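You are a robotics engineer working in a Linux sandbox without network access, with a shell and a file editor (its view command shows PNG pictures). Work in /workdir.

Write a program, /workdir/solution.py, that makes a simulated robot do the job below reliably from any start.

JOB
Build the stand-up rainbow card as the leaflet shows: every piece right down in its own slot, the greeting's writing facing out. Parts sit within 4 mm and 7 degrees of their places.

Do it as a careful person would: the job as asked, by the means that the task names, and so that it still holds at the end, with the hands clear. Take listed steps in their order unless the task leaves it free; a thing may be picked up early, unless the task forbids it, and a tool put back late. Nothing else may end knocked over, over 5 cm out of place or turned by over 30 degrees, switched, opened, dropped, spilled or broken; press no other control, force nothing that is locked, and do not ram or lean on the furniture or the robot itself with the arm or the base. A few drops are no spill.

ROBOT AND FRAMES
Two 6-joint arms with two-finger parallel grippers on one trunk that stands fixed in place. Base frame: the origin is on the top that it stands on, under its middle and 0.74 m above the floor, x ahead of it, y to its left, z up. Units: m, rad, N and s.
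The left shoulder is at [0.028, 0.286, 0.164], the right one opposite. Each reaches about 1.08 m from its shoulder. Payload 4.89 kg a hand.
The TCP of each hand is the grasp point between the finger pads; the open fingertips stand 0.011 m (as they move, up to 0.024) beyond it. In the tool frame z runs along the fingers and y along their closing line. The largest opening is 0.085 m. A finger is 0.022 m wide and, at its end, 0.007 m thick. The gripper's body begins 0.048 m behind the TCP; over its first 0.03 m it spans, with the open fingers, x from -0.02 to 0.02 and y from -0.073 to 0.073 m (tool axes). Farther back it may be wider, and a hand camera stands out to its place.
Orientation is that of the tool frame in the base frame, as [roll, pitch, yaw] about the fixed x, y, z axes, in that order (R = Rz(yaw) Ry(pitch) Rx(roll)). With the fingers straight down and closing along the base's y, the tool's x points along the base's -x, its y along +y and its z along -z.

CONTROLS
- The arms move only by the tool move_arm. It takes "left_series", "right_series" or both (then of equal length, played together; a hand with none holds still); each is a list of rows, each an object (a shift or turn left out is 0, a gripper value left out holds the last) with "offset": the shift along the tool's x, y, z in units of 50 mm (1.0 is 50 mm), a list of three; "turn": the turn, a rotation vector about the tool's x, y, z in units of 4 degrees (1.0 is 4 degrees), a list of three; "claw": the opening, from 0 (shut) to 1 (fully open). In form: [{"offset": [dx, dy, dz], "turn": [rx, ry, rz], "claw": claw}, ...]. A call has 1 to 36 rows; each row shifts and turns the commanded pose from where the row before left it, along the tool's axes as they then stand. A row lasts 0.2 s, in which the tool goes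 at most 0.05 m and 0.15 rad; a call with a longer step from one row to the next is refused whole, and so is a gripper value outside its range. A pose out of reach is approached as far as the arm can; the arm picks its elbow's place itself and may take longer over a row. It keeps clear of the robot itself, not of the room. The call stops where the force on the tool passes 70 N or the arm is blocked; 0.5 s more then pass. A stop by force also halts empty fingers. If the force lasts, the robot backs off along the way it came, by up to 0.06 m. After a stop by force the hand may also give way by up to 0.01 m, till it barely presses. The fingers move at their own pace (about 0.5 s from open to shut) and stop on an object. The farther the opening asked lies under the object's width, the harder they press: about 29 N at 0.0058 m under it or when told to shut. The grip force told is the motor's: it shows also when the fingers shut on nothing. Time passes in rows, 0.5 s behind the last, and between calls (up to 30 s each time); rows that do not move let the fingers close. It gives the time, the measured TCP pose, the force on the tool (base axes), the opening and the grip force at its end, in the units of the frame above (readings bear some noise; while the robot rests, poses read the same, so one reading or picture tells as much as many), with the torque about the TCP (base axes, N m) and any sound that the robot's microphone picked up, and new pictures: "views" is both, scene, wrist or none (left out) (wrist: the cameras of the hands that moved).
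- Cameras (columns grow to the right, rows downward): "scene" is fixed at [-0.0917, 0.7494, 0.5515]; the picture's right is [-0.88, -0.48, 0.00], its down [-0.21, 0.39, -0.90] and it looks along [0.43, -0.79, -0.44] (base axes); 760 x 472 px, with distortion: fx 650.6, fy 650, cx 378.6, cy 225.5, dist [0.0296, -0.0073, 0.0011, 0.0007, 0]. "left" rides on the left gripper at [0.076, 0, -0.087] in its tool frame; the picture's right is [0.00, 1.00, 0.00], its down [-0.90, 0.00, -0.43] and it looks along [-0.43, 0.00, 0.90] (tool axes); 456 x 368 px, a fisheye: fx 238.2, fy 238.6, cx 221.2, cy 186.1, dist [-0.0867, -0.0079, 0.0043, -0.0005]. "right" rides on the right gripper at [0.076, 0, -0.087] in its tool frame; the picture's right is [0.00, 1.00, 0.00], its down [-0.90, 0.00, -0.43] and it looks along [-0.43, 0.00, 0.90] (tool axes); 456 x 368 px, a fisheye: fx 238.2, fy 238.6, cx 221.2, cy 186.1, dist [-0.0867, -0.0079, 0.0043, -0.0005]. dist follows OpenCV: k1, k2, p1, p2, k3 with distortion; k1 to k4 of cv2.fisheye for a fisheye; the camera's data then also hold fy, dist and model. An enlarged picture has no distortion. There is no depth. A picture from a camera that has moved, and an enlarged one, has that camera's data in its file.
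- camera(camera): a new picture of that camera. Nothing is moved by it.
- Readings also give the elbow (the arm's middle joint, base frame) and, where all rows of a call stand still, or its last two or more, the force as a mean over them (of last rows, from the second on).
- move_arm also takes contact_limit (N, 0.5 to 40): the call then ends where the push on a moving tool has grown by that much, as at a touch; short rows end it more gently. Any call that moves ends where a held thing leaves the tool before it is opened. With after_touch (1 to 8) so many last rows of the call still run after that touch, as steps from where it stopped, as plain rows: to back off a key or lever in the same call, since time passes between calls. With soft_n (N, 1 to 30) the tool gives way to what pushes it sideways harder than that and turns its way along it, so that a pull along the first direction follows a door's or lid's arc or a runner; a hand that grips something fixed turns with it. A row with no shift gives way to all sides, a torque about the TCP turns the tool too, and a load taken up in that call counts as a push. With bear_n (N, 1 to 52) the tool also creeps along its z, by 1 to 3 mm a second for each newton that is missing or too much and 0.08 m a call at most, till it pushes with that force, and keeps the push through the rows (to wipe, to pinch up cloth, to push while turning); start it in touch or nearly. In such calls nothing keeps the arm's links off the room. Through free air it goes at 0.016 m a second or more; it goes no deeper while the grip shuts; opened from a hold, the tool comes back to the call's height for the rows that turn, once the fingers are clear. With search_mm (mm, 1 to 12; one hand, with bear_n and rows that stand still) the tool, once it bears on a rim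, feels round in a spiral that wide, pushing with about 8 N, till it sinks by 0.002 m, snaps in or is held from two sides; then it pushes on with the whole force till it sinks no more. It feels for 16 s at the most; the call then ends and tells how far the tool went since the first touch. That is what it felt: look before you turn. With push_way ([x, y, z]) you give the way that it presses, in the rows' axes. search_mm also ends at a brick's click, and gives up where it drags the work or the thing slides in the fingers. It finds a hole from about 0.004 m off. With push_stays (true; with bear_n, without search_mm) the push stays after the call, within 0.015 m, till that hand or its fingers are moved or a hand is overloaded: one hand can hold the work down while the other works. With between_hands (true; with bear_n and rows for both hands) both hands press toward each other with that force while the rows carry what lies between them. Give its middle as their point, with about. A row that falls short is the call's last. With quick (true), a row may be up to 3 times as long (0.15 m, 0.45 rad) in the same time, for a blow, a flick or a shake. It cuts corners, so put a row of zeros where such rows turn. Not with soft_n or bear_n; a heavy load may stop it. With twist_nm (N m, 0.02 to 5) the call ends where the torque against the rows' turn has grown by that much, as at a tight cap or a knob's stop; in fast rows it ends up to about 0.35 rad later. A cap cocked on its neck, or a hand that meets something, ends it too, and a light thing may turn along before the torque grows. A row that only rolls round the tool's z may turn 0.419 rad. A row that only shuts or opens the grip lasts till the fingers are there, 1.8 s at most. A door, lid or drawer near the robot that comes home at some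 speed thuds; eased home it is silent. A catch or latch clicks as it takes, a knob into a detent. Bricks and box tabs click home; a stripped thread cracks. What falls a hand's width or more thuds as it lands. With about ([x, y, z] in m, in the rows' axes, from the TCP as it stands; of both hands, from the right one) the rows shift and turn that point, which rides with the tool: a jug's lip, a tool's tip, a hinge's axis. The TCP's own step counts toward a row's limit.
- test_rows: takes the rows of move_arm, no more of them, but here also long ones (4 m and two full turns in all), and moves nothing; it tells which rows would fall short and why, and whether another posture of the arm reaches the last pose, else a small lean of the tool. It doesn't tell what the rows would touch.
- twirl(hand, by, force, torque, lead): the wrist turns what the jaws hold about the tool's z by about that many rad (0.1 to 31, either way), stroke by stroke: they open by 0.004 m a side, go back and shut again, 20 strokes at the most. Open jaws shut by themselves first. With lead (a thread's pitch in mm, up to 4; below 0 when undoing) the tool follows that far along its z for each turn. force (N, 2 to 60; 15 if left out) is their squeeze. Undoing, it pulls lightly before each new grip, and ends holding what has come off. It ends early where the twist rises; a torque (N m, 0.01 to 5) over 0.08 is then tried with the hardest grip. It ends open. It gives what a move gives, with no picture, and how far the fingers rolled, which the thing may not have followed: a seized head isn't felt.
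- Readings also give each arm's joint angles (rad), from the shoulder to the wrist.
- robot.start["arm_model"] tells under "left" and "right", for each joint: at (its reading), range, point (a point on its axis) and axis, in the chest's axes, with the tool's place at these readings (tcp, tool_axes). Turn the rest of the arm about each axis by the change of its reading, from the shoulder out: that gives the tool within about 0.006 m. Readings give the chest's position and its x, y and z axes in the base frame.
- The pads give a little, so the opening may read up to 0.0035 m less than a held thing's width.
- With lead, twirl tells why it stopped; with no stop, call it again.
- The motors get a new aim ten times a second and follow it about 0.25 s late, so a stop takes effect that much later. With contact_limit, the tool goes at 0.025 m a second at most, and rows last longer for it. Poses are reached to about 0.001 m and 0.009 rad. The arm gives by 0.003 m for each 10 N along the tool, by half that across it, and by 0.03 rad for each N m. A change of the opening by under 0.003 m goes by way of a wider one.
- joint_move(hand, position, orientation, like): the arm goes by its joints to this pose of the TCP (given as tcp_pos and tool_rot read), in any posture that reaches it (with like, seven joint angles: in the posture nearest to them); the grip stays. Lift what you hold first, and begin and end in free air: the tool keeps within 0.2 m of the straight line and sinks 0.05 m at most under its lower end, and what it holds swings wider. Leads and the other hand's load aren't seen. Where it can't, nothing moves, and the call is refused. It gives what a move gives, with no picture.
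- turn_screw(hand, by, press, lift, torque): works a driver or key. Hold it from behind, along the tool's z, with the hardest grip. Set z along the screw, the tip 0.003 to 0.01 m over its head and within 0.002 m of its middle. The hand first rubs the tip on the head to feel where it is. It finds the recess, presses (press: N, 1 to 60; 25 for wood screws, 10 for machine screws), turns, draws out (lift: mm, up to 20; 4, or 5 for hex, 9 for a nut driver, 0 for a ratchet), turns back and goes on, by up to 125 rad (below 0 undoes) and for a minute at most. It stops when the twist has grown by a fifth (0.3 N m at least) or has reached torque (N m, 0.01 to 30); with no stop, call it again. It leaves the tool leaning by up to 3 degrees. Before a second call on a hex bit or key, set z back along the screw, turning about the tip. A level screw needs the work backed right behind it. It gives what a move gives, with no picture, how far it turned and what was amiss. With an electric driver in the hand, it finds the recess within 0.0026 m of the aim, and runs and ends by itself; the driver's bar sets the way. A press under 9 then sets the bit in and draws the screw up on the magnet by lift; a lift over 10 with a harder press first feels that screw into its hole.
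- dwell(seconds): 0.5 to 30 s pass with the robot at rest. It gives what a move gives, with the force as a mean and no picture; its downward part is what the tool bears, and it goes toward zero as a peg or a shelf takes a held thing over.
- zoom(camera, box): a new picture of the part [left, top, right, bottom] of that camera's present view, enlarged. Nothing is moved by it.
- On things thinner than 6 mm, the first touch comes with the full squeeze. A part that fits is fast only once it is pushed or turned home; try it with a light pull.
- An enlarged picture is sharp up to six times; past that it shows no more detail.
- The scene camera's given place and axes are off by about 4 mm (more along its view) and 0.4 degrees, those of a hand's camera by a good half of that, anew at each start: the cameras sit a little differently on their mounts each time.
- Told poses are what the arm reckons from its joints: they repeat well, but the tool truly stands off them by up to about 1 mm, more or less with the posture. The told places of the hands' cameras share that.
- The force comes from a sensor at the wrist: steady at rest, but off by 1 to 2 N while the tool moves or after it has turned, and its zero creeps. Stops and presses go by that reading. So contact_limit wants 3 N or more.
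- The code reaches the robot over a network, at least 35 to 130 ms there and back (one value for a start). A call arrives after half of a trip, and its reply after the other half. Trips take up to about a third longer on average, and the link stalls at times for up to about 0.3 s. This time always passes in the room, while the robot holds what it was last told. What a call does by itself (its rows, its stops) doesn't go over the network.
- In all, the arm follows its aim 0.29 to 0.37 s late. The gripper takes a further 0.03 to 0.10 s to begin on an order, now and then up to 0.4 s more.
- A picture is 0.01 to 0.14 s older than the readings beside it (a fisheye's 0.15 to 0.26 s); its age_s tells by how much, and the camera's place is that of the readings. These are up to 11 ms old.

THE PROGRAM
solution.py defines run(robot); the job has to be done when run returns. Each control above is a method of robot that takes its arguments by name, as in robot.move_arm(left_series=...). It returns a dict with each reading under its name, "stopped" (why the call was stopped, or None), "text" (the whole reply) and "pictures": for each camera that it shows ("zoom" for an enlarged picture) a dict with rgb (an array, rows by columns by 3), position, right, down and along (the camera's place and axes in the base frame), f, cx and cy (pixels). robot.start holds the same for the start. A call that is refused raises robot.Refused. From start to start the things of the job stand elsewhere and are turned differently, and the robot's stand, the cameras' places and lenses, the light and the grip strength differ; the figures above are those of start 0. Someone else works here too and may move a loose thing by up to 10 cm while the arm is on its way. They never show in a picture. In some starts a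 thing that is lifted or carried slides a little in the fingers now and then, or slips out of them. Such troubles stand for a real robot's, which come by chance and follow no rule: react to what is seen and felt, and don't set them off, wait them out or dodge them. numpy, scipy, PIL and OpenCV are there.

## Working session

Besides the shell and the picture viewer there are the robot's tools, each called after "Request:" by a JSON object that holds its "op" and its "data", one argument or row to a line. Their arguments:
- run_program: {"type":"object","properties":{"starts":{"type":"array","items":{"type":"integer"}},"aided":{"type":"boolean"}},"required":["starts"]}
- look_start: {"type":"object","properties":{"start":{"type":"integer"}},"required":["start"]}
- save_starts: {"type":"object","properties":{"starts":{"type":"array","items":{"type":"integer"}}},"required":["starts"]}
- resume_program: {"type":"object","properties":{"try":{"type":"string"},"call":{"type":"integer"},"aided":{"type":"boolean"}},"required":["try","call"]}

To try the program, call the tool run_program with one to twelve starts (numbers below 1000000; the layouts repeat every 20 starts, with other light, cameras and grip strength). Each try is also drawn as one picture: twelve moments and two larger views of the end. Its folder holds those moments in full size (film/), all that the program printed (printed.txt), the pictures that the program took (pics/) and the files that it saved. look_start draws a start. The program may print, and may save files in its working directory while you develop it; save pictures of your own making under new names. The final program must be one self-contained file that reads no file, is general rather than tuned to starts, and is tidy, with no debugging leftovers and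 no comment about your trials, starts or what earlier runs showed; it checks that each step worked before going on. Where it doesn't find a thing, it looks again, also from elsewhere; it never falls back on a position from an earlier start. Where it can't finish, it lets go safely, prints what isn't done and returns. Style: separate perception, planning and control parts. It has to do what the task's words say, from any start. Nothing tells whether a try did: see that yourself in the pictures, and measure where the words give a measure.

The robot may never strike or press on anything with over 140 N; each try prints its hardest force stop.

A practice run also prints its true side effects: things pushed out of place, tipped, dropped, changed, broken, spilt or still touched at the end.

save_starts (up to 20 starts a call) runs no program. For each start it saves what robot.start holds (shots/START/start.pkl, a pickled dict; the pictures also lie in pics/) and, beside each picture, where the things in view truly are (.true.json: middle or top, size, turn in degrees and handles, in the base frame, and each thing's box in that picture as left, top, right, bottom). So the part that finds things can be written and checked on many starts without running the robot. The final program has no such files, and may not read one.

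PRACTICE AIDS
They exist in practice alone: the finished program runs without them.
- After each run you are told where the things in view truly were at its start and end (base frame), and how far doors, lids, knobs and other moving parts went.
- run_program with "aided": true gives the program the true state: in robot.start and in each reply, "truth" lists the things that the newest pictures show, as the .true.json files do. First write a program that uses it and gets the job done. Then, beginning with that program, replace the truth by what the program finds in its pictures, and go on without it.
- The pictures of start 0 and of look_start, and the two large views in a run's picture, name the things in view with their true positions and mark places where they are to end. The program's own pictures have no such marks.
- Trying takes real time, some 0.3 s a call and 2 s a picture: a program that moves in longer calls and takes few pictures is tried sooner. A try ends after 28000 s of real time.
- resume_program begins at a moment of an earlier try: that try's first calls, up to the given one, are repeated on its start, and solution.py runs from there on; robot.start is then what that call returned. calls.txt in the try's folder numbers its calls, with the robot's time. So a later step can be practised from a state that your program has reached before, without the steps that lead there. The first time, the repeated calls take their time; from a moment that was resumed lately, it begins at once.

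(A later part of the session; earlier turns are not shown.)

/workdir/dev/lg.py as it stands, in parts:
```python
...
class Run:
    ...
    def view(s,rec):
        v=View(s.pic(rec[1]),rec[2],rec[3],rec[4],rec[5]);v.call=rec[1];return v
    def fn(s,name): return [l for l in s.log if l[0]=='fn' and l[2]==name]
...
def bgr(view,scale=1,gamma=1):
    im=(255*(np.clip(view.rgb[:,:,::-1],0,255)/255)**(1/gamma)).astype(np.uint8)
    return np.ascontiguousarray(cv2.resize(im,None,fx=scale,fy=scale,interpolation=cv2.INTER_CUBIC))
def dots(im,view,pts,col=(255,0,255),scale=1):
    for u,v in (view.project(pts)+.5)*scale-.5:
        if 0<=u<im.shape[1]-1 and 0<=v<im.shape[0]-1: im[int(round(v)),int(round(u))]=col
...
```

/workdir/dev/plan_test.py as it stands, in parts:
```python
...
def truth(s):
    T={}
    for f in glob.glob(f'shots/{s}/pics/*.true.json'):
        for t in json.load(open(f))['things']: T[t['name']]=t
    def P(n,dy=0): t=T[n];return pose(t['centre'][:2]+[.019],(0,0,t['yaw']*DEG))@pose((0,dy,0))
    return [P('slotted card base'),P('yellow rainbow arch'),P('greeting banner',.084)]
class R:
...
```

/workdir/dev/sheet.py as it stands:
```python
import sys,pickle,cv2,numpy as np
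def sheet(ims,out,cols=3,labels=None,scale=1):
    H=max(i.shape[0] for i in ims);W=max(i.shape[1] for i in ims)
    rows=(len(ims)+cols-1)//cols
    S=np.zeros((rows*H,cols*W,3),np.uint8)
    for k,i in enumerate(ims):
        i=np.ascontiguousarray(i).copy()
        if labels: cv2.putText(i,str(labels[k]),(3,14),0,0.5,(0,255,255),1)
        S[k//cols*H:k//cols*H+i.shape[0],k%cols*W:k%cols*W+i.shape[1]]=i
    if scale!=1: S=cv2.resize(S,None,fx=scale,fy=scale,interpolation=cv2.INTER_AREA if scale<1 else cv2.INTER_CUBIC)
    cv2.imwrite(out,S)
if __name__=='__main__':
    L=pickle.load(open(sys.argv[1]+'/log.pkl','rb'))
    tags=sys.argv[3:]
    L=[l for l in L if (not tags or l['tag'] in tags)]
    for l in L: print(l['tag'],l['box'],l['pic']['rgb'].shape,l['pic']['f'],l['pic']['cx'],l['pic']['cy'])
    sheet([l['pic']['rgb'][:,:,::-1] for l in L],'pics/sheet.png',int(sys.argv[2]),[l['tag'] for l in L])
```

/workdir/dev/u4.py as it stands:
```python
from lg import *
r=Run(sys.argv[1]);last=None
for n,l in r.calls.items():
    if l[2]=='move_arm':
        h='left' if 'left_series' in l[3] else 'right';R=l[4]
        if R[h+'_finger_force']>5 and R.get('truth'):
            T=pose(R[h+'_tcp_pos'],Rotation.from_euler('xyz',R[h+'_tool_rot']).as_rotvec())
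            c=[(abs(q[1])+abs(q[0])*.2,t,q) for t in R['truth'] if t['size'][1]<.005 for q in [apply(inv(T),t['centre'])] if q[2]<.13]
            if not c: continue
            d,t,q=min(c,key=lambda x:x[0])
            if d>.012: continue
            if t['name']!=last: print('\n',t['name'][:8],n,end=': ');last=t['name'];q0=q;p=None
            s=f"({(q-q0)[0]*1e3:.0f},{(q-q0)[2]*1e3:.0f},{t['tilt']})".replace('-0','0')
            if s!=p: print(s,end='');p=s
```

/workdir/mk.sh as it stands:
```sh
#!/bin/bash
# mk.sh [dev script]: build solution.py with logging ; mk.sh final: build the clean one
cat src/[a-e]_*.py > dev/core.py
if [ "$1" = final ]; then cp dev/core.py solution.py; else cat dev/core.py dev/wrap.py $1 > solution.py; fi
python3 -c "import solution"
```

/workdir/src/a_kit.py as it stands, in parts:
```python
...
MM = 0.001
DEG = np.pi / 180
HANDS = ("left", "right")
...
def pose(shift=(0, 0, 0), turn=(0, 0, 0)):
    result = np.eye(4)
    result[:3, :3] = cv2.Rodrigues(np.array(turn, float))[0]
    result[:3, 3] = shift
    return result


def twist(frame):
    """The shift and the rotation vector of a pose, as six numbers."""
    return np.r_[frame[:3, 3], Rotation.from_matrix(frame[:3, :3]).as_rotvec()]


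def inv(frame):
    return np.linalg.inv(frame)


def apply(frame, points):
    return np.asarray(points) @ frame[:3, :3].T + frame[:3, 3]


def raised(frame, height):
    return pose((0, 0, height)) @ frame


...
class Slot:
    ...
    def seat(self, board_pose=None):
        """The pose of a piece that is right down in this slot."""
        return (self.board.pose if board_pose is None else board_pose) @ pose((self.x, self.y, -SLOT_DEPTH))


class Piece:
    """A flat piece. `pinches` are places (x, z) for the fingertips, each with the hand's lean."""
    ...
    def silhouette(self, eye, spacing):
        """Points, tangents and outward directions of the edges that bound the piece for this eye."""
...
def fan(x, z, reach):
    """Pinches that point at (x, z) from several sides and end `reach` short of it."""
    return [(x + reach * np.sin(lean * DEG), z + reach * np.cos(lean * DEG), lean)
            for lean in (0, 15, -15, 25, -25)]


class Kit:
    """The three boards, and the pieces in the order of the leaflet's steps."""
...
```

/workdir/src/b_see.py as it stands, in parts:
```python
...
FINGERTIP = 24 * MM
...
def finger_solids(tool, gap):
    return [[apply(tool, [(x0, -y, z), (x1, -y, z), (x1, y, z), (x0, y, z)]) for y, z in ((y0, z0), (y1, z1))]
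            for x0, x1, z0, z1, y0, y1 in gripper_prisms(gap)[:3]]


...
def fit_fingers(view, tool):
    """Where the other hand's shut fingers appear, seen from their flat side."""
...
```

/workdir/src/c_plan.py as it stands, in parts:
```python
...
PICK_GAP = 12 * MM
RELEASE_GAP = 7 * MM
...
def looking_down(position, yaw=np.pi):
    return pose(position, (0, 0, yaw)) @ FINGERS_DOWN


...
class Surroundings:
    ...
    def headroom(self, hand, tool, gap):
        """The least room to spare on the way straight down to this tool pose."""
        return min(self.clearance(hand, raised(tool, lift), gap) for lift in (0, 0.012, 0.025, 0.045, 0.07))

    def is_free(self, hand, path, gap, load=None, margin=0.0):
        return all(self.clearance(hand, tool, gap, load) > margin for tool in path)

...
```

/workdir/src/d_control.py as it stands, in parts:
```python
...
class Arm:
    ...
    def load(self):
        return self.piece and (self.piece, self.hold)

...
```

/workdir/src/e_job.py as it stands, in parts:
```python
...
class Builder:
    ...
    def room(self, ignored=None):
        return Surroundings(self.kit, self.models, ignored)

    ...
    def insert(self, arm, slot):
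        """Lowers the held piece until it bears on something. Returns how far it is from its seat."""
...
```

```bash
cd /workdir && cat > dev/ed.py <<'E'
class F:
    def __init__(s,n):
        import glob; s.p=(glob.glob(f'/workdir/src/{n}_*.py') or [n])[0]; s.s=open(s.p).read()
    def rep(s,a,b):
        assert s.s.count(a)==1,(s.s.count(a),a); s.s=s.s.replace(a,b); return s
    def between(s,a,b,new):
        i=s.s.index(a); j=s.s.index(b,i) if b else len(s.s); s.s=s.s[:i]+new+s.s[j:]; return s
    def __enter__(s): return s
    def __exit__(s,t,*a):
        if t is None: open(s.p,'w').write(s.s)
E
python3 - <<'E'
import sys;sys.path.insert(0,'/workdir/dev')
from ed import F
with F('c') as f:
    f.rep('''    def route(self''','''    def viewpoint(self, hand, point, offset, roll):
        """A free pose, fingers down and wrist at this angle, with the point near that tool offset."""
        for shift in (0, 0.03, -0.03, 0.06, 0.09, 0.12):
            spot = looking_down(point + (shift, 0, offset[2]))
            posture = self.arms[hand].posture(spot)
            if posture:
                spot = spot @ pose(turn=(0, 0, roll - posture.roll)) @ pose((-offset[0], -offset[1], 0))
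                if self.is_free(hand, [spot, raised(spot, 0.06)], PICK_GAP, margin=10 * MM):
                    return spot
        return None

    def route(self''')
with F('e') as f:
    f.rep('''            for height, roll in ((0.22, -120), (0.11, -120), (0.11, 0), (0.22, 0), (0.22, 120), (0.11, 120)):
                spot = self.room().viewpoint(arm.hand, base.pose[:3, 3] + (0, 0, height), roll * DEG)
''','''            for *offset, roll in CALIBRATION_VIEWS:
                spot = self.room().viewpoint(arm.hand, base.pose[:3, 3], np.array(offset) * MM, roll * DEG)
''')
    f.rep('''class Builder:''','''CALIBRATION_VIEWS = ((0, 50, 220, -120), (50, -20, 110, -120), (0, 30, 110, 0),
                     (60, 0, 220, 0), (-20, -50, 220, 120), (40, 20, 110, 120))


class Builder:''')
with F('a') as f:
    f.rep("def fan(x, z, reach):","def fan(x, z, reach, leans=(0, 15, -15, 25, -25)):")
    f.rep('''lean)
            for lean in (0, 15, -15, 25, -25)]''','''lean) for lean in leans]''')
    f.rep('''            return Piece(f"{name} cloud", (225, 220, 215), shape, fan(0, 33, 0),''','''            pinches = fan(0, 33, 0) + fan(9, 29, 0, (20, 28, 40)) + fan(-9, 29, 0, (-20, -28, -40))
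            return Piece(f"{name} cloud", (225, 220, 215), shape, pinches,''')
E
cat > dev/why.py <<'E'
from plan_test import *
k,i=int(sys.argv[1]),int(sys.argv[2])
b=Builder(R(k))
for bd,p in zip(b.kit.boards,truth(k)): bd.pose=p;print(twist(p))
for p in b.kit.pieces[:i]: p.slot=p.goal
p=b.kit.pieces[i];room=b.room(p)
for (x,z,lean),yaw in itertools.product(p.pinches,(0,np.pi)):
    on=pose((x,0,z),(0,lean,0))@looking_down((0,0,FINGERTIP),yaw)
    v=np.array([(room.headroom(h,p.slot.seat()@on,PICK_GAP),room.headroom(h,p.goal.seat()@on,RELEASE_GAP)) for h in HANDS])*1e3
    if v[:,0].max()>-3: print(round(x*1e3),round(lean/DEG),round(yaw),v.round(0).tolist())
E
./mk.sh; python3 dev/plan_test.py 2 9 14 18 6; python3 dev/why.py 9 1; python3 dev/why.py 18 8
```

```text
2 r+-15 r+20 l+20 r+0 r-0 r-0 l+0 l+0 l--40 r+0 r+0 r+0 r+15 l+0 709 5
9 l+-25 FAIL:left cloud:no hand  l--20 l+15 l+0 l+0 l+0 l+0 l--40 r+0 r+0 r+0 r+15 l+0 670 5
14 l+0 l+20 l+20 l+15 l--15 l+0 l-0 l+0 l--40 r+0 r+0 r+0 r+15 l+0 751 5
18 r+0 r+-20 r--20 r+0 r+0 r-0 l+0 l-0 FAIL:red arch:no hand  r+0 r+0 r+0 r+15 l-0 512 4
6 r+0 r+-20 l--20 r+0 r+0 r+0 l-0 l-0 l--40 r+0 r+0 r+0 r+15 l-0 467 4
[ 0.372 -0.032  0.019  0.     0.     1.658]
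[ 0.34   0.231  0.019  0.     0.    -1.431]
[ 0.353 -0.254  0.019  0.     0.    -1.518]
0 -15 0 [[-2.0, 1.0], [-2.0, -4.0]]
0 -15 3 [[-2.0, -24.0], [-2.0, -24.0]]
0 25 0 [[-0.0, -12.0], [-inf, 9.0]]
0 25 3 [[-0.0, -12.0], [-inf, 9.0]]
0 -25 0 [[9.0, -23.0], [9.0, -23.0]]
0 -25 3 [[9.0, -23.0], [9.0, -23.0]]
9 20 0 [[3.0, -9.0], [-inf, 0.0]]
9 20 3 [[3.0, -9.0], [-inf, 0.0]]
9 28 0 [[5.0, -28.0], [-inf, -2.0]]
9 28 3 [[5.0, -28.0], [-inf, -2.0]]
-9 -20 0 [[11.0, -20.0], [11.0, -20.0]]
-9 -20 3 [[11.0, -23.0], [11.0, -23.0]]
-9 -28 0 [[9.0, -36.0], [9.0, -36.0]]
-9 -28 3 [[9.0, -28.0], [9.0, -28.0]]
-9 -40 0 [[7.0, -49.0], [7.0, -49.0]]
-9 -40 3 [[7.0, -49.0], [7.0, -49.0]]
[ 0.331  0.13   0.019  0.     0.    -0.14 ]
[ 0.341  0.426  0.019  0.     0.    -1.536]
[ 0.349 -0.133  0.019  0.     0.    -1.571]
84 40 0 [[1.0, -inf], [-50.0, -63.0]]
84 40 3 [[1.0, -25.0], [-50.0, -25.0]]
82 50 0 [[7.0, -inf], [-48.0, -76.0]]
82 50 3 [[7.0, -45.0], [-48.0, -45.0]]
-84 -40 0 [[1.0, -inf], [-inf, -0.0]]
-84 -40 3 [[1.0, -inf], [-inf, -0.0]]
-82 -50 0 [[7.0, -inf], [-inf, -21.0]]
-82 -50 3 [[7.0, -inf], [-inf, -21.0]]
```

```bash
cd /workdir && cat > dev/u7.py <<'E'
from plan_test import *
for s in range(20):
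    T={}
    for f in glob.glob(f'shots/{s}/pics/*.true.json'):
        for t in json.load(open(f))['things']: T[t['name']]=t
    t=T.get('rainbow card leaflet');b=truth(s)
    print(s,t and (t['centre'],t['yaw'],t['size'],t['tilt']),'racks',b[1][:2,3],b[2][:2,3],'base',b[0][:2,3],[n for n in T if not any(k in n for k in('rainbow','paper','rack','base','sky','greet'))])
E
python3 dev/u7.py
```

```text
0 ([0.605, -0.018, 0.133], -93.0, [0.42, 0.193, 0.265], 0) racks [0.34  0.273] [ 0.346 -0.268] base [ 0.238 -0.044] []
1 ([0.546, 0.123, 0.133], -89.0, [0.42, 0.193, 0.265], 0) racks [0.293 0.404] [ 0.294 -0.145] base [0.308 0.114] []
2 ([0.594, 0.098, 0.133], -88.0, [0.42, 0.193, 0.265], 0) racks [0.34 0.31] [ 0.347 -0.203] base [0.212 0.085] []
3 ([0.54, 0.074, 0.133], -89.0, [0.42, 0.193, 0.265], 0) racks [0.29  0.326] [ 0.29  -0.208] base [0.195 0.027] []
4 ([0.542, -0.064, 0.133], -89.0, [0.42, 0.193, 0.265], 0) racks [0.295 0.223] [ 0.292 -0.327] base [ 0.17  -0.074] []
5 ([0.588, 0.032, 0.133], -89.0, [0.42, 0.193, 0.265], 0) racks [0.345 0.356] [ 0.344 -0.181] base [0.189 0.075] []
6 ([0.601, 0.049, 0.133], -93.0, [0.42, 0.193, 0.265], 0) racks [0.347 0.357] [ 0.34  -0.189] base [0.303 0.061] []
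7 ([0.607, -0.089, 0.133], -90.0, [0.42, 0.193, 0.265], 0) racks [0.341 0.16 ] [ 0.345 -0.345] base [ 0.28  -0.114] []
8 ([0.6, -0.135, 0.133], -92.0, [0.42, 0.193, 0.265], 0) racks [0.344 0.134] [ 0.339 -0.345] base [ 0.257 -0.111] []
9 ([0.607, -0.015, 0.133], -89.0, [0.42, 0.193, 0.265], 0) racks [0.34  0.231] [ 0.353 -0.254] base [ 0.372 -0.032] []
10 ([0.598, -0.038, 0.133], -94.0, [0.42, 0.193, 0.265], 0) racks [0.342 0.235] [ 0.345 -0.307] base [ 0.191 -0.044] []
11 ([0.547, -0.046, 0.133], -94.0, [0.42, 0.193, 0.265], 0) racks [0.297 0.257] [ 0.289 -0.245] base [0.188 0.006] []
12 ([0.54, -0.047, 0.133], -90.0, [0.42, 0.193, 0.265], 0) racks [0.298 0.264] [ 0.289 -0.243] base [ 0.157 -0.007] []
13 ([0.591, 0.03, 0.133], -90.0, [0.42, 0.193, 0.265], 0) racks [0.347 0.315] [ 0.354 -0.193] base [0.242 0.069] []
14 ([0.55, -0.023, 0.133], -86.0, [0.42, 0.193, 0.265], 0) racks [0.297 0.221] [ 0.293 -0.311] base [ 0.207 -0.06 ] []
15 ([0.584, 0.191, 0.133], -88.0, [0.42, 0.193, 0.265], 0) racks [0.34 0.46] [ 0.339 -0.045] base [0.148 0.212] []
16 ([0.602, 0.074, 0.133], -87.0, [0.42, 0.193, 0.265], 0) racks [0.34  0.241] [ 0.35  -0.258] base [ 0.311 -0.032] []
17 ([0.589, -0.055, 0.133], -86.0, [0.42, 0.193, 0.265], 0) racks [0.34  0.268] [ 0.344 -0.252] base [ 0.204 -0.005] []
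18 ([0.607, 0.097, 0.133], -93.0, [0.42, 0.193, 0.265], 0) racks [0.341 0.426] [ 0.349 -0.133] base [0.331 0.13 ] []
19 ([0.579, 0.062, 0.133], -92.0, [0.42, 0.193, 0.265], 0) racks [0.34 0.36] [ 0.339 -0.146] base [0.314 0.105] []
```

Request:
{"op": "run_program", "data": {
  "starts": [6,13],
  "aided": true
}}

```text
start 6: the program ran to its end; ended at 641 s after 373 calls; force stops 0; side effects: rb balloon pink is still touched; picture: runs/014_start6/film.png
truly, at the start (base frame, m): slotted card base middle [0.303, 0.061, 0.01], turned -34.0 degrees; greeting banner middle [0.256, -0.185, 0.024], turned -93.0 degrees; paper cloud middle [0.31, -0.141, 0.03], turned -93.0 degrees; paper cloud middle [0.305, -0.235, 0.03], turned -93.0 degrees; purple rainbow arch middle [0.245, 0.367, 0.034], turned -96.0 degrees; blue rainbow arch middle [0.279, 0.364, 0.04], turned -96.0 degrees; green rainbow arch middle [0.313, 0.36, 0.046], turned -96.0 degrees; yellow rainbow arch middle [0.347, 0.357, 0.052], turned -96.0 degrees; orange rainbow arch middle [0.38, 0.353, 0.058], turned -96.0 degrees; red rainbow arch middle [0.414, 0.35, 0.064], turned -96.0 degrees; pink paper balloon middle [0.366, -0.148, 0.071], turned -93.0 degrees; teal paper balloon middle [0.361, -0.232, 0.083], turned -93.0 degrees; purple paper balloon middle [0.421, -0.232, 0.086], turned -93.0 degrees; paper sun middle [0.425, -0.153, 0.083], turned -93.0 degrees; sky panel middle [0.447, 0.347, 0.09], turned -96.0 degrees; rainbow card leaflet middle [0.601, 0.049, 0.133], turned -93.0 degrees
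truly, at the end (base frame, m): slotted card base middle [0.303, 0.059, 0.01], turned -34.0 degrees; greeting banner middle [0.267, 0.007, 0.024], turned -34.0 degrees; paper cloud middle [0.218, 0.057, 0.03], turned -34.0 degrees; paper cloud middle [0.333, -0.02, 0.03], turned -34.0 degrees; purple rainbow arch middle [0.283, 0.03, 0.034], turned -34.0 degrees; blue rainbow arch middle [0.291, 0.041, 0.04], turned -34.0 degrees; green rainbow arch middle [0.298, 0.051, 0.046], turned -34.0 degrees; yellow rainbow arch middle [0.305, 0.063, 0.052], turned -34.0 degrees; orange rainbow arch middle [0.313, 0.074, 0.058], turned -34.0 degrees; red rainbow arch middle [0.321, 0.085, 0.064], turned -34.0 degrees; pink paper balloon middle [0.366, -0.148, 0.095], turned -93.0 degrees; teal paper balloon middle [0.369, 0.069, 0.083], turned -34.0 degrees; purple paper balloon middle [0.321, 0.101, 0.086], turned -34.0 degrees; paper sun middle [0.271, 0.135, 0.083], turned -34.0 degrees; sky panel middle [0.446, 0.347, 0.09], turned -96.0 degrees; narrow drying rack middle [0.341, -0.189, 0.01], turned -93.0 degrees
^^^
  File "solution.py", line 1138, in pick
    raise Trouble("it did not come out of its slot")
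<run_path>.Trouble: it did not come out of its slot

start 13: the program ran to its end; ended at 36 s after 26 calls; force stops 0; side effects: none; picture: runs/014_start13/film.png
truly, at the start (base frame, m): slotted card base middle [0.242, 0.069, 0.01], turned -41.0 degrees; greeting banner middle [0.27, -0.196, 0.024], turned -88.0 degrees; paper cloud middle [0.32, -0.147, 0.03], turned -88.0 degrees; paper cloud middle [0.323, -0.241, 0.03], turned -88.0 degrees; purple rainbow arch middle [0.245, 0.314, 0.034], turned -89.0 degrees; blue rainbow arch middle [0.279, 0.314, 0.04], turned -89.0 degrees; green rainbow arch middle [0.313, 0.315, 0.046], turned -89.0 degrees; yellow rainbow arch middle [0.347, 0.315, 0.052], turned -89.0 degrees; orange rainbow arch middle [0.381, 0.316, 0.058], turned -89.0 degrees; red rainbow arch middle [0.415, 0.316, 0.064], turned -89.0 degrees; pink paper balloon middle [0.377, -0.15, 0.071], turned -88.0 degrees; teal paper balloon middle [0.379, -0.234, 0.083], turned -88.0 degrees; purple paper balloon middle [0.438, -0.229, 0.086], turned -88.0 degrees; paper sun middle [0.435, -0.15, 0.083], turned -88.0 degrees; sky panel middle [0.448, 0.317, 0.09], turned -89.0 degrees; rainbow card leaflet middle [0.591, 0.03, 0.133], turned -90.0 degrees
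truly, at the end (base frame, m): slotted card base middle [0.242, 0.069, 0.01], turned -41.0 degrees; greeting banner middle [0.27, -0.196, 0.024], turned -88.0 degrees; paper cloud middle [0.32, -0.147, 0.03], turned -88.0 degrees; paper cloud middle [0.323, -0.241, 0.03], turned -88.0 degrees; purple rainbow arch middle [0.245, 0.314, 0.034], turned -89.0 degrees; blue rainbow arch middle [0.279, 0.314, 0.04], turned -89.0 degrees; green rainbow arch middle [0.313, 0.315, 0.046], turned -89.0 degrees; yellow rainbow arch middle [0.347, 0.315, 0.052], turned -89.0 degrees; orange rainbow arch middle [0.381, 0.316, 0.058], turned -89.0 degrees; red rainbow arch middle [0.415, 0.316, 0.064], turned -89.0 degrees; pink paper balloon middle [0.377, -0.15, 0.071], turned -88.0 degrees; teal paper balloon middle [0.379, -0.234, 0.083], turned -88.0 degrees; purple paper balloon middle [0.438, -0.229, 0.086], turned -88.0 degrees; paper sun middle [0.435, -0.15, 0.083], turned -88.0 degrees; sky panel middle [0.448, 0.317, 0.09], turned -89.0 degrees; wide drying rack middle [0.347, 0.315, 0.01], turned -89.0 degrees

    raise Trouble("not found: " + ", ".join(board.name for board in self.kit.boards if board.pose is None))
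<run_path>.Trouble: not found: wide rack
```

```bash
cd /workdir; tail -n 3 runs/01[45]*/trace.txt
```

```text
==> runs/014_start13/trace.txt <==
<run_path>.Trouble: not found: wide rack

[26 33.2] real 70

==> runs/014_start6/trace.txt <==
<run_path>.Trouble: it did not come out of its slot

[373 640.8] real 985
```

```bash
cd /workdir && sed -i 's/        s.dir=glob.glob(f.runs\/{int(name):03d}_\*.)\[0\]/        a,_,b=str(name).partition(":");s.dir=glob.glob(f"runs\/{int(a):03d}_start{b or chr(42)}")[0]/' dev/lg.py && python3 dev/u4.py 14:6 | cut -c1-200; echo; grep -E "insert|choose_grip|edge_on|face_on|fingers|press_down.*->|align -> F|find_again|solve_m|calibrate" runs/014_start6/trace.txt | sed 's/ cpu.*//' | cut -c1-120; tail -n 22 runs/014_start6/trace.txt | head -8 | cut -c1-250
```

```text
 greeting 54: (0,0,0)(1,1,0)(1,0,0)(0,0,0)(1,1,0)(0,0,0)
 paper cl 75: (0,0,0)(-1,0,0)(0,1,0)(0,0,0)(-1,1,0)(-1,0,0)(0,0,0)(-1,0,0)(0,0,0)(-1,0,0)(0,0,0)(1,0,0)(0,0,0)
 purple r 126: (0,0,0)(0,1,0)(0,0,0)(0,1,0)(0,0,0)
 blue rai 148: (0,0,0)(0,1,0)(0,2,0)(0,3,0)(0,2,0)(0,3,0)(0,32,0)(1,17,0)(0,14,1)(-1,33,1)
 green ra 174: (0,0,0)(0,1,0)(0,5,0)(0,6,0)(0,6,1)(0,6,0)(-1,6,0)(1,6,0)(0,6,0)(0,5,0)(-1,6,0)(-1,32,1)(1,17,1)(0,14,1)(0,33,0)
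 yellow r 211: (0,0,0)(0,1,0)(1,4,0)(0,4,0)(0,3,0)(1,4,0)(1,3,0)(1,33,1)(2,16,1)(2,15,0)(1,33,1)
 orange r 236: (0,0,0)(0,1,0)(1,5,1)(2,4,1)(1,5,1)(1,4,1)(2,5,1)(2,5,0)(1,4,0)(1,5,0)(2,5,0)(2,4,0)(2,5,0)(1,5,0)(1,4,0)(3,33,0)(3,16,0)(3,15,0)(3,33,0)
 paper su 306: (0,0,0)(0,1,0)(-1,0,0)(0,1,0)
 purple p 327: (0,0,0)(-1,0,0)(-1,1,0)(0,1,0)(-1,1,0)(0,0,0)(0,1,0)
 teal pap 350: (0,0,0)(0,1,0)(0,0,0)(-1,0,0)
 pink pap 372: (0,0,0)

[19 22.7] > calibrate  left
[32 45.7]   solve_mount -> ([  77.33   -0.71  -88.92 -350.99 -348.68 1537.21], 1.5726)
[32 45.7] > calibrate  right
[46 74.3]   solve_mount -> ([  75.46   -0.23  -83.56 -351.15 -350.79 1542.98], 1.7424)
[48 74.3]   choose_grip greeting banner -> Grip(right x0 side1.0 lean-0 cost0.0)
[57 93.2]   edge_on [ 0.    0.19  0.   -1.68 -0.    0.27]
[64 105.9]   insert -> -0.0003
[69 109.1]   choose_grip left cloud -> Grip(right x-17 side1.0 lean-20 cost1.8)
[78 127.3]   edge_on [ 0.    0.2   0.   -0.22 -0.    1.03]
[88 147.3]   insert -> 0.0001
[95 156.9]   choose_grip right cloud -> Grip(right x-17 side1.0 lean-20 cost3.5)
[104 175.4]   edge_on [ 0.    0.21  0.   -0.19 -0.    1.18]
[114 195.4]   insert -> -0.0001
[120 201.3]   choose_grip purple arch -> Grip(right x0 side1.0 lean-0 cost1.0)
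[129 218.3]   edge_on [ 0.    0.24  0.    1.45 -0.    1.14]
[137 233.7]   insert -> 0.0001
[142 237.2]   choose_grip blue arch -> Grip(right x0 side1.0 lean-0 cost2.5)
[151 253.9]   edge_on [ 0.   -0.01  0.   -3.03 -0.   -0.16]
[158 267.1]   insert -> 0.0018
[165 278.6]   press_down blue arch -> -0.0004
[167 278.6]   choose_grip green arch -> Grip(right x0 side-1.0 lean-0 cost2.5)
[177 300.1]   edge_on [-0.   -0.36  0.   -2.37  0.    1.98]
[180 305.3]   align -> False
[184 315.4]   fingers [ 0.52 -0.    1.85  0.   -0.03 -0.  ]
[184 315.4]   face_on [ 0.44  0.   -4.21  0.   -4.44 -0.  ] 0.5517241379310345
[187 323.5]   edge_on [ 0.   -0.24  0.   -3.75  0.    1.19]
[195 338.7]   insert -> 0.0014
[202 350.1]   press_down green arch -> -0.0005
[205 354.0]   choose_grip yellow arch -> Grip(left x0 side-1.0 lean-0 cost2.1)
[214 371.1]   edge_on [ 0.   -0.33  0.   -3.02 -0.    2.62]
[221 384.5]   insert -> 0.0032
[228 395.7]   press_down yellow arch -> 0.0006
[230 395.7]   choose_grip orange arch -> Grip(left x0 side-1.0 lean-0 cost1.6)
[239 411.7]   edge_on [-0.   -0.04 -0.    0.41  0.    1.59]
[242 417.1]   align -> False
[246 427.8]   fingers [-0.18  0.    1.53 -0.   -0.05  0.  ]
[246 427.8]   face_on [-0.81  0.   -1.3  -0.   10.3   0.  ] 0.5457875457875457
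[248 431.0]   edge_on [ 0.   -0.12 -0.   -1.12 -0.    0.86]
[255 444.8]   insert -> 0.0158
[262 456.7]   insert -> 0.0025
[269 468.0]   press_down orange arch -> 0.0008
[271 468.0]   choose_grip red arch -> Grip(left x99 side-1.0 lean-40 cost8.6)
[280 488.4]   edge_on [ 0.   -0.11  0.    1.26  0.    0.6 ]
[285 498.2]   insert -> 0.0136
[294 514.9]   insert -> 0.0003
[300 523.4]   choose_grip sun -> Grip(right x0 side1.0 lean-0 cost0.5)
[309 539.3]   edge_on [-0.    0.32  0.    1.7   0.    0.08]
[316 552.4]   insert -> 0.0001
[321 556.2]   choose_grip purple balloon -> Grip(right x0 side1.0 lean-0 cost0.0)
[330 572.7]   edge_on [ 0.    0.11  0.    0.17 -0.    0.3 ]
[339 590.4]   insert -> -0.0002
[344 594.0]   choose_grip teal balloon -> Grip(right x0 side1.0 lean-0 cost0.0)
[353 609.8]   edge_on [ 0.    0.15 -0.   -0.3  -0.    1.7 ]
[361 625.2]   insert -> 0.0001
[366 628.4]   choose_grip pink balloon -> Grip(right x5 side1.0 lean15 cost1.0)
[371 637.2]    move r 9 4 [ 366.5 -152.6  139.6] F [0.02, -0.26, -0.51] gap 0.0117 0.1 
[372 638.7]    move r 3  [ 366.5 -152.6  139.6] F [0.09, -0.56, -0.26] gap 0.0031 34.5 
[373 640.8]    move r 7 8 [ 365.9 -152.7  163.9] F [-0.2, 0.1, 0.0] gap 0.0029 34.8 
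[373 640.8] ! pick Trouble('it did not come out of its slot')
[373 640.8] Traceback (most recent call last):
  File "solution.py", line 1308, in run
    (globals().get('_dev') or _run)(_Robot(robot))
    ~~~~~~~~~~~~~~~~~~~~~~~~~~~~~~~^^^^^^^^^^^^^^^
```

```bash
cd /workdir && grep -E "wide|white" runs/014_start13/trace.txt | head -20 | cut -c1-120;  grep fit_board runs/014_start6/trace.txt | awk '{gsub(/\[/,"",$1); s[$1]=$1":"substr($4,1,1) substr($(NF-2),1,4)} END{for(i=0;i<400;i++) if(i in s) printf "%s ",s[i]}'
```

```text
[5 7.7]   table_white -> [1.04 1.02 0.94] cpu 0.1
[7 7.7]   fit_board wide rack -> ([ 329.19  313.26   18.44   -0.62    1.27 1582.15], 0.3135) cpu 0.1
[7 7.7]   fit_board wide rack -> ([ 329.22  313.26   18.35    0.17    0.79 1582.18], 0.3125) cpu 0.0
[7 7.7]   fit_board wide rack -> ([  328.72   313.25    18.81    -2.97    -3.22 -1559.66], 0.1452) cpu 0.1
[7 7.7]   fit_board wide rack -> ([  328.73   313.24    18.84    -3.03    -3.48 -1559.82], 0.1444) cpu 0.1
[7 7.7]   fit_board wide rack -> ([334.78 325.9   22.25  -2.11  -0.34  10.93], 0.2563) cpu 0.1
[7 7.7]   fit_board wide rack -> ([334.82 325.9   22.44  -2.39  -0.2   10.97], 0.2643) cpu 0.1
[7 7.7]   fit_board wide rack -> ([  334.84   325.92    22.57     0.58    -3.45 -3130.66], 0.1861) cpu 0.1
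[7 7.7]   fit_board wide rack -> ([  334.84   325.92    22.56     0.26    -3.24 -3130.68], 0.1824) cpu 0.1
[7 7.7]   fit_board wide rack -> ([ 329.22  313.26   18.33    0.06    0.55 1582.18], 0.3051) cpu 0.1
[7 7.7]   fit_board wide rack -> ([ 329.22  313.26   18.34    0.19    0.74 1582.17], 0.3161) cpu 0.0
[7 7.7]   fit_board wide rack -> ([  328.78   313.24    18.83    -3.31    -3.24 -1559.74], 0.1271) cpu 0.1
[7 7.7]   fit_board wide rack -> ([  328.72   313.25    18.82    -2.97    -3.49 -1559.86], 0.1452) cpu 0.1
[7 7.7]   fit_board wide rack -> ([343.23 302.05  12.73  -2.47   1.09  11.47], 0.0294) cpu 0.1
[7 7.7]   fit_board wide rack -> ([343.65 307.66  10.85  -1.62   1.14  12.38], 0.0939) cpu 0.1
[7 7.7]   fit_board wide rack -> ([  343.7    304.16    10.77    -0.15    -5.03 -3130.12], 0.1970) cpu 0.1
[7 7.7]   fit_board wide rack -> ([  343.75   304.07    10.72    -1.9     -1.96 -3129.49], 0.1585) cpu 0.0
[7 7.7]   locate_board wide rack -> None cpu 1.1
[8 7.7]   fit_board wide rack -> ([ 431.95  314.43   17.76    3.85   -0.59 1582.42], 0.1854) cpu 0.1
[8 7.7]   fit_board wide rack -> ([ 431.93  314.41   17.74    3.99   -0.65 1582.14], 0.1963) cpu 0.1
6:c0.10 7:w0.28 8:w0.26 9:n0.41 10:n0.50 12:w0.02 13:w0.02 14:n0.29 18:w0.29 22:c1.00 24:c0.98 26:c1.00 28:c1.00 30:c1.00 32:c0.95 36:c0.99 38:c1.00 40:c1.00 42:c1.00 44:c0.98 46:c0.96 50:n1.00 52:n1.00 57:c0.97 59:c0.89 67:c0.93 71:n0.99 73:n1.00 78:c0.94 80:c0.98 91:c1.00 97:n0.98 99:n0.96 104:c0.92 106:c0.97 117:c1.00 122:w0.97 124:w1.00 129:c0.96 131:c0.99 140:c1.00 144:w1.00 146:w0.99 151:c0.96 153:c1.00 161:c1.00 170:w0.98 172:w1.00 177:c0.91 179:c0.91 187:c0.91 189:c0.95 198:c1.00 207:w0.94 209:w0.91 214:c0.86 216:c0.93 224:c1.00 232:w0.94 234:w0.94 239:c0.90 241:c0.90 248:c0.81 250:c0.93 257:c0.92 265:c0.99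 273:w0.91 275:w0.98 280:c0.78 282:c0.80 287:c0.81 297:c0.97 302:n0.99 304:n1.00 309:c0.88 311:c0.96 319:c0.89 323:n0.97 325:n0.97 330:c0.88 332:c0.97 342:c0.99 346:n0.98 348:n0.98 353:c0.88 355:c0.82 364:c0.83 368:n0.96 370:n0.95 
```

```bash
cd /workdir && cat > dev/u8.py <<'E'
from lg import *
r=Run('14:6');ims=[];K=Kit()
for l in r.fn('fit_face_on'):
    v=r.view(l[3][0]);p=[p for p in K.pieces if p.name==l[3][1][1]][0];T=fit_fingers(v,l[3][2]);F=T@l[5][0]
    S=1.5;im=bgr(v,S,1.5);dots(im,v,apply(F,p.silhouette(apply(inv(F),v.eye),.002)[0]),(255,255,0),S)
    for s in finger_solids(T,.003)[:2]:
        for f in s: dots(im,v,np.vstack([np.linspace(f[i],f[i-1],9) for i in range(4)]),(0,255,255),S)
    ims.append(im);print(v.rgb.shape,v.focal,v.centre)
r=Run('14:13')
for l in r.fn('locate_board')[1:4:2]: ims.append(bgr(r.view(l[3][0])));print(ims[-1].shape)
sheet(ims,'pics/sheet.png',2)
E
python3 dev/u8.py; python3 - <<'E'
import sys;sys.path.insert(0,'/workdir/dev')
from lg import *
r=Run('14:6')
for n in (371,372,373): print(r.calls[n][4]['right_tool_rot'],r.calls[n][4]['stopped'],r.calls[n][4]['right_joint angles'])
E
```

```text
(456, 456, 3) [693.7 693.7] [228.  277.2]
(456, 456, 3) [508.1 508.1] [233.7 290. ]
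(456, 456, 3)
(456, 456, 3)
[-3.136, 0.263, -1.619] None [0.218, -0.211, 0.0, 2.36, 2.224, 1.318, -1.293]
[-3.138, 0.263, -1.619] None [0.218, -0.211, 0.0, 2.358, 2.224, 1.318, -1.293]
[-3.138, 0.263, -1.619] None [0.218, -0.251, 0.0, 2.316, 2.14, 1.318, -1.293]
```

View /workdir/pics/sheet.png

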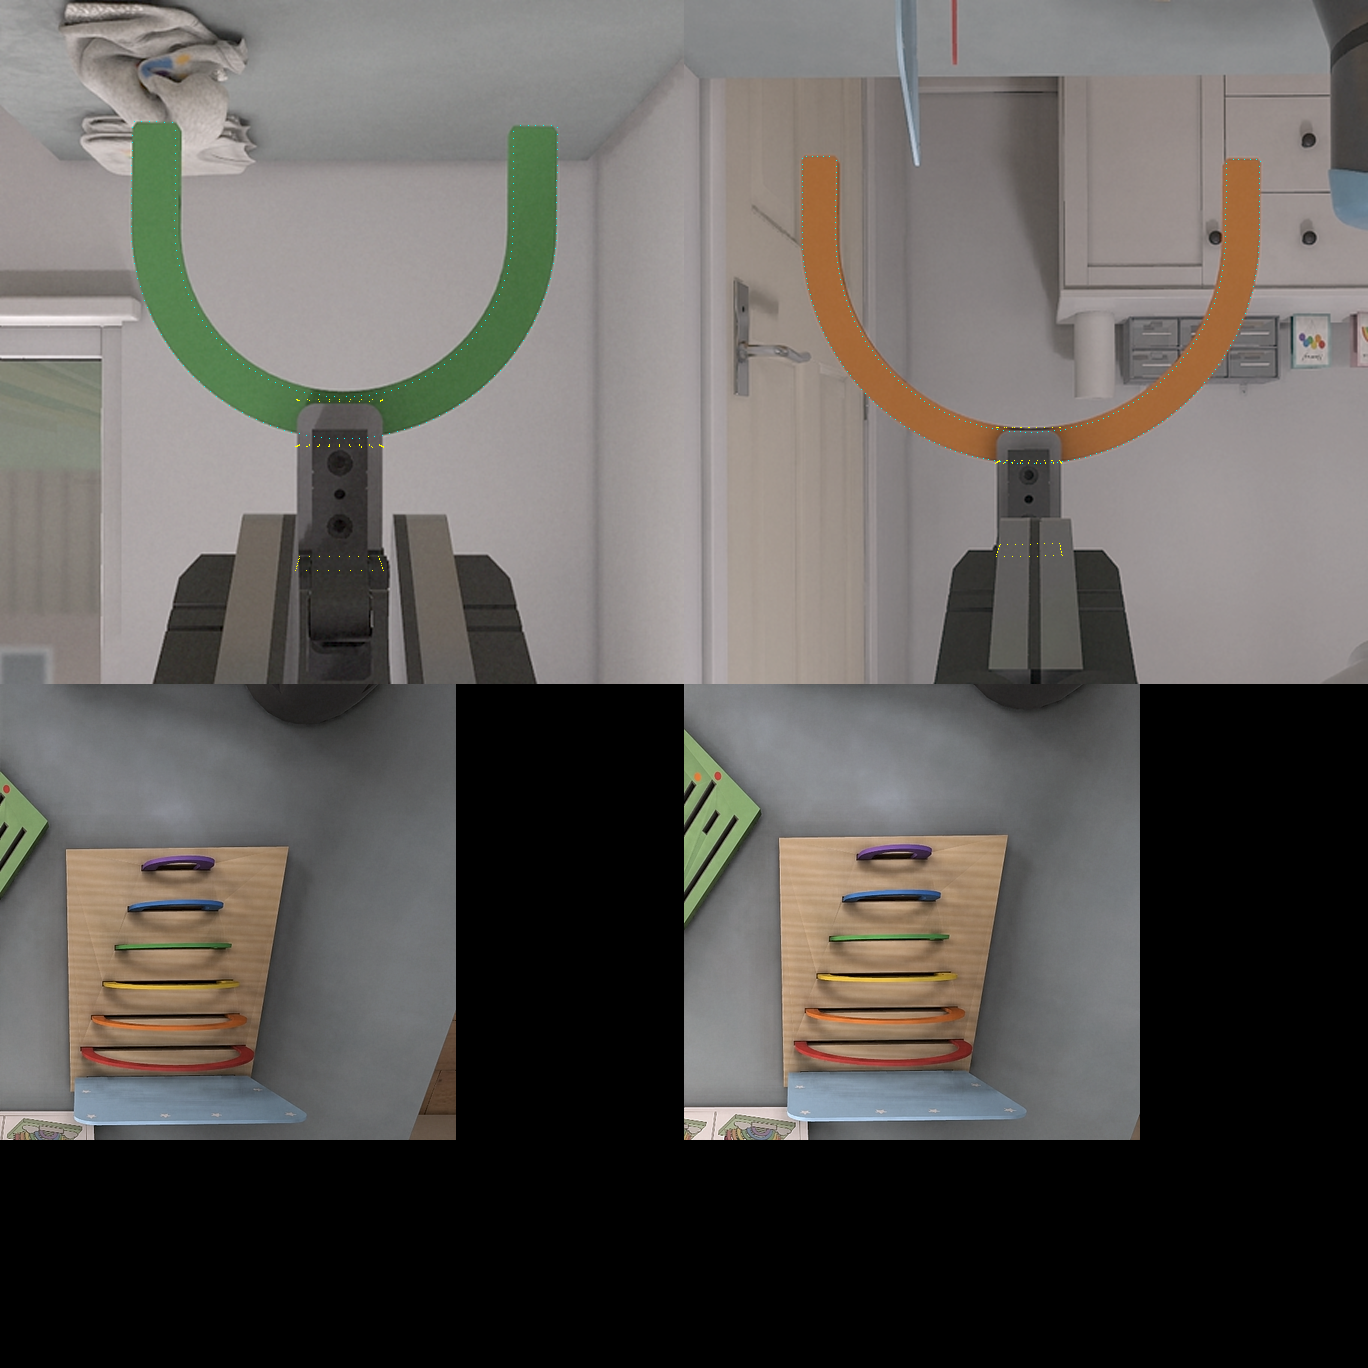

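```bash
cd /workdir && cat > dev/u9.py <<'E'
from lg import *
r=Run(sys.argv[1]);S=pickle.load(open('shots/6/start.pkl','rb'))
def T(R,h): return pose(R[h+'_tcp_pos'],Rotation.from_euler('xyz',R[h+'_tool_rot']).as_rotvec())
aim={h:T(S,h) for h in HANDS};last={h:np.zeros(6) for h in HANDS}
for n,l in r.calls.items():
    if l[2]=='move_arm':
        h='left' if 'left_series' in l[3] else 'right';R=l[4]
        for row in l[3][h+'_series']: aim[h]=aim[h]@pose(np.array(row.get('offset',[0,0,0]))*.05,np.array(row.get('turn',[0,0,0]))*4*DEG)
        m=twist(inv(aim[h])@T(R,h))*1e3
        if h=='right' and (n>325 or n<70): print(n,h[0],len(l[3][h+'_series']),l[3].get('contact_limit',''),m,R.get(h+'_mean force'),(R['stopped'] or '')[:20])
        if R['stopped'] or np.linalg.norm(m[:3])>5: aim[h]=T(R,h)
E
python3 dev/u9.py 14:6
```

```text
2 r 2  [ 0.4 -0.   0.2  0.  -2.   0. ] None 
3 r 7  [ 0.3  -0.1  -0.4   0.41 -2.    0.59] [-0.72, -0.28, -0.43] 
16 r 6  [-0.1   0.   -0.    0.41 -2.    0.59] [-0.11, 0.26, 0.32] 
34 r 26  [-0.31  0.13 -0.75  1.59  3.    3.47] [8.39, 1.28, 1.07] 
35 r 4  [-0.31  0.13 -0.75  1.58  3.    5.47] [8.42, 0.99, 0.97] 
37 r 7  [-0.15  0.11 -0.53  1.59  3.    2.94] [8.51, 1.2, 0.48] 
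39 r 18  [ 0.2  -0.04 -0.84 -3.59 -0.    1.84] [3.14, 0.3, 0.5] 
41 r 6  [ 0.43 -0.38 -0.71 -3.59 -0.01  4.47] [3.13, 0.26, 0.7] 
43 r 18  [-0.17 -0.13 -0.29 -1.59  0.   -3.29] [-5.36, -0.61, -0.49] 
45 r 7  [ 0.28 -0.32 -0.28 -1.59  0.   -1.65] [-5.14, -0.87, -1.22] 
49 r 25  [-0.45  0.27  0.25  0.69  1.38  1.32] [5.97, 0.75, 0.76] 
51 r 10  [ 0.02  0.56  0.11 -0.63  1.6   0.17] [5.88, 0.86, 0.34] 
53 r 8 4 [-0.49  0.12  0.17 -1.1   3.35  0.1 ] [0.16, 0.19, 0.14] 
54 r 3  [-0.48  0.32  0.17 -2.29  3.35  0.1 ] [-0.45, 0.14, 0.28] 
55 r 7 8 [-0.27  0.52  0.17 -2.29  3.35  0.1 ] None 
56 r 15  [-0.96 -0.07 -0.52  4.76  2.11  3.07] [2.74, 0.5, 0.46] 
58 r 11  [-0.57 -0.72 -1.12  3.9   1.72  2.27] [2.63, 0.62, 0.02] 
60 r 8 3.5 [-0.35 -0.76 -1.35  3.9   2.72  1.36] [0.22, 0.46, 0.33] 
61 r 5 4 [-0.24 -0.6  -1.49  3.9   2.72  1.36] [-0.35, 0.04, -0.21] 
62 r 6 8 [-0.26 -0.82 -0.83  3.9   2.72  1.36] [-0.01, -0.35, 0.07] 
63 r 5 6 [-0.54 -0.51 -0.97  3.9   2.73  3.36] [0.4, 0.66, 0.04] 
64 r 6 10 [-0.76 -0.85 -2.2   3.91  0.72  1.37] [0.25, -0.19, 2.54] 
65 r 3  [-0.68 -0.54 -0.9   3.9  -1.27  3.38] [0.06, -0.13, 0.52] 
66 r 6  [-0.93 -0.02 -1.75  3.9  -1.27  3.38] [-0.77, -0.19, 0.0] 
326 r 9 4 [-0.13  3.87  0.76 -7.05 -1.39  0.82] [0.42, -0.76, -0.38] 
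327 r 3  [-0.13  3.87  0.66 -7.05 -1.39  0.82] [0.2, -0.46, 0.21] 
328 r 7 8 [-0.32  4.08  0.26 -7.05 -1.39  0.82] None 
329 r 17  [-2.33  1.91 -0.76  1.38 -2.38  6.69] [1.97, 0.71, 0.11] 
331 r 11  [-2.57  1.52 -1.2   1.72 -2.76  6.27] [2.63, 0.78, -0.56] 
333 r 9 3.5 [-2.85  1.71 -0.34  0.53 -4.77 -0.19] [0.06, -0.47, 0.08] 
334 r 8 3.5 [-3.27  1.88 -1.03  0.52 -4.77 -2.06] [-0.14, 0.4, 0.38] 
335 r 8 3.5 [-3.47  1.82 -1.13  0.7  -4.77 -2.73] [0.29, 0.19, -0.39] 
336 r 5 4 [-3.39  1.76 -0.88  0.71 -4.76 -0.73] [-0.56, -0.24, 0.32] 
337 r 6 8 [-3.3   1.71 -1.22  0.71 -4.76 -0.73] [-0.02, -0.08, 0.2] 
338 r 6 6 [-3.42  1.54 -1.26  0.71 -4.76 -0.73] [0.2, 0.34, -0.09] 
339 r 6 10 [-3.25  1.79 -2.61  3.71 -6.77 -0.72] [-0.37, 0.74, 4.2] 
340 r 3  [-3.33  1.85 -2.41 -0.48 -4.76 -0.73] [-0.51, 0.64, -0.15] 
341 r 6  [-2.91  2.29 -1.36  1.71 -4.76 -0.73] [-0.15, 0.24, -0.15] 
345 r 13  [ 0.11  4.8  -0.71 -3.49 -4.69  1.03] [-2.5, -0.63, -0.81] 
347 r 5  [ 0.    4.64 -0.23 -3.62 -4.64  0.69] [-2.09, 0.17, -0.95] 
349 r 9 4 [ 0.    4.56 -0.36 -7.25 -0.25  1.38] [-0.03, -0.27, -0.17] 
350 r 3  [ 0.    4.56 -0.36 -7.25 -0.25  1.38] [0.01, -0.37, 0.17] 
351 r 7 8 [ 0.12  4.95 -0.36 -7.25 -0.25  1.38] None 
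352 r 15  [-2.65  2.44 -1.41  1.34 -6.92  6.31] [2.35, 0.94, 0.35] 
354 r 11  [-3.03  1.56 -1.75  1.38 -4.64  6.02] [2.29, 0.5, 0.0] 
356 r 9 3.5 [-3.33  1.76 -2.    0.4  -6.64  0.33] [0.29, 0.15, 0.19] 
357 r 8 3.5 [-3.45  1.82 -2.25  1.4  -6.64 -3.08] [-0.13, 0.04, -0.38] 
358 r 5 4 [-3.37  1.77 -1.89  1.4  -6.64 -3.08] [-0.26, -0.05, -0.09] 
359 r 6 8 [-3.53  1.88 -2.14  1.4  -6.64 -3.08] [0.14, -0.25, 0.25] 
360 r 6 6 [-3.31  1.85 -1.78  1.4  -6.64 -3.08] [0.02, 0.32, -0.06] 
361 r 6 10 [-3.2   1.66 -3.43  1.4  -6.64 -3.08] [-0.18, 0.08, 3.8] 
362 r 3  [-3.4   1.55 -1.43  0.39 -6.64  3.91] [-0.33, 0.18, 0.61] 
363 r 6  [-3.37  2.13 -1.26  0.39 -6.64  3.91] [0.1, 0.0, -0.09] 
367 r 14  [-0.96  4.61 -0.25 -5.18 -1.82  1.65] [-2.7, -0.32, -0.1] 
369 r 6  [ 0.07  4.62 -0.76 -5.38 -1.55  0.77] [-2.6, -0.3, 0.05] 
371 r 9 4 [-0.87  4.49 -1.11  1.42 -3.05  5.06] [0.02, -0.26, -0.51] 
372 r 3  [-0.87  4.49 -1.11 -0.58 -3.05  5.05] [0.09, -0.56, -0.26] 
373 r 7 8 [-0.57  5.09 -0.47 -0.58 -3.05  5.05] None 
```

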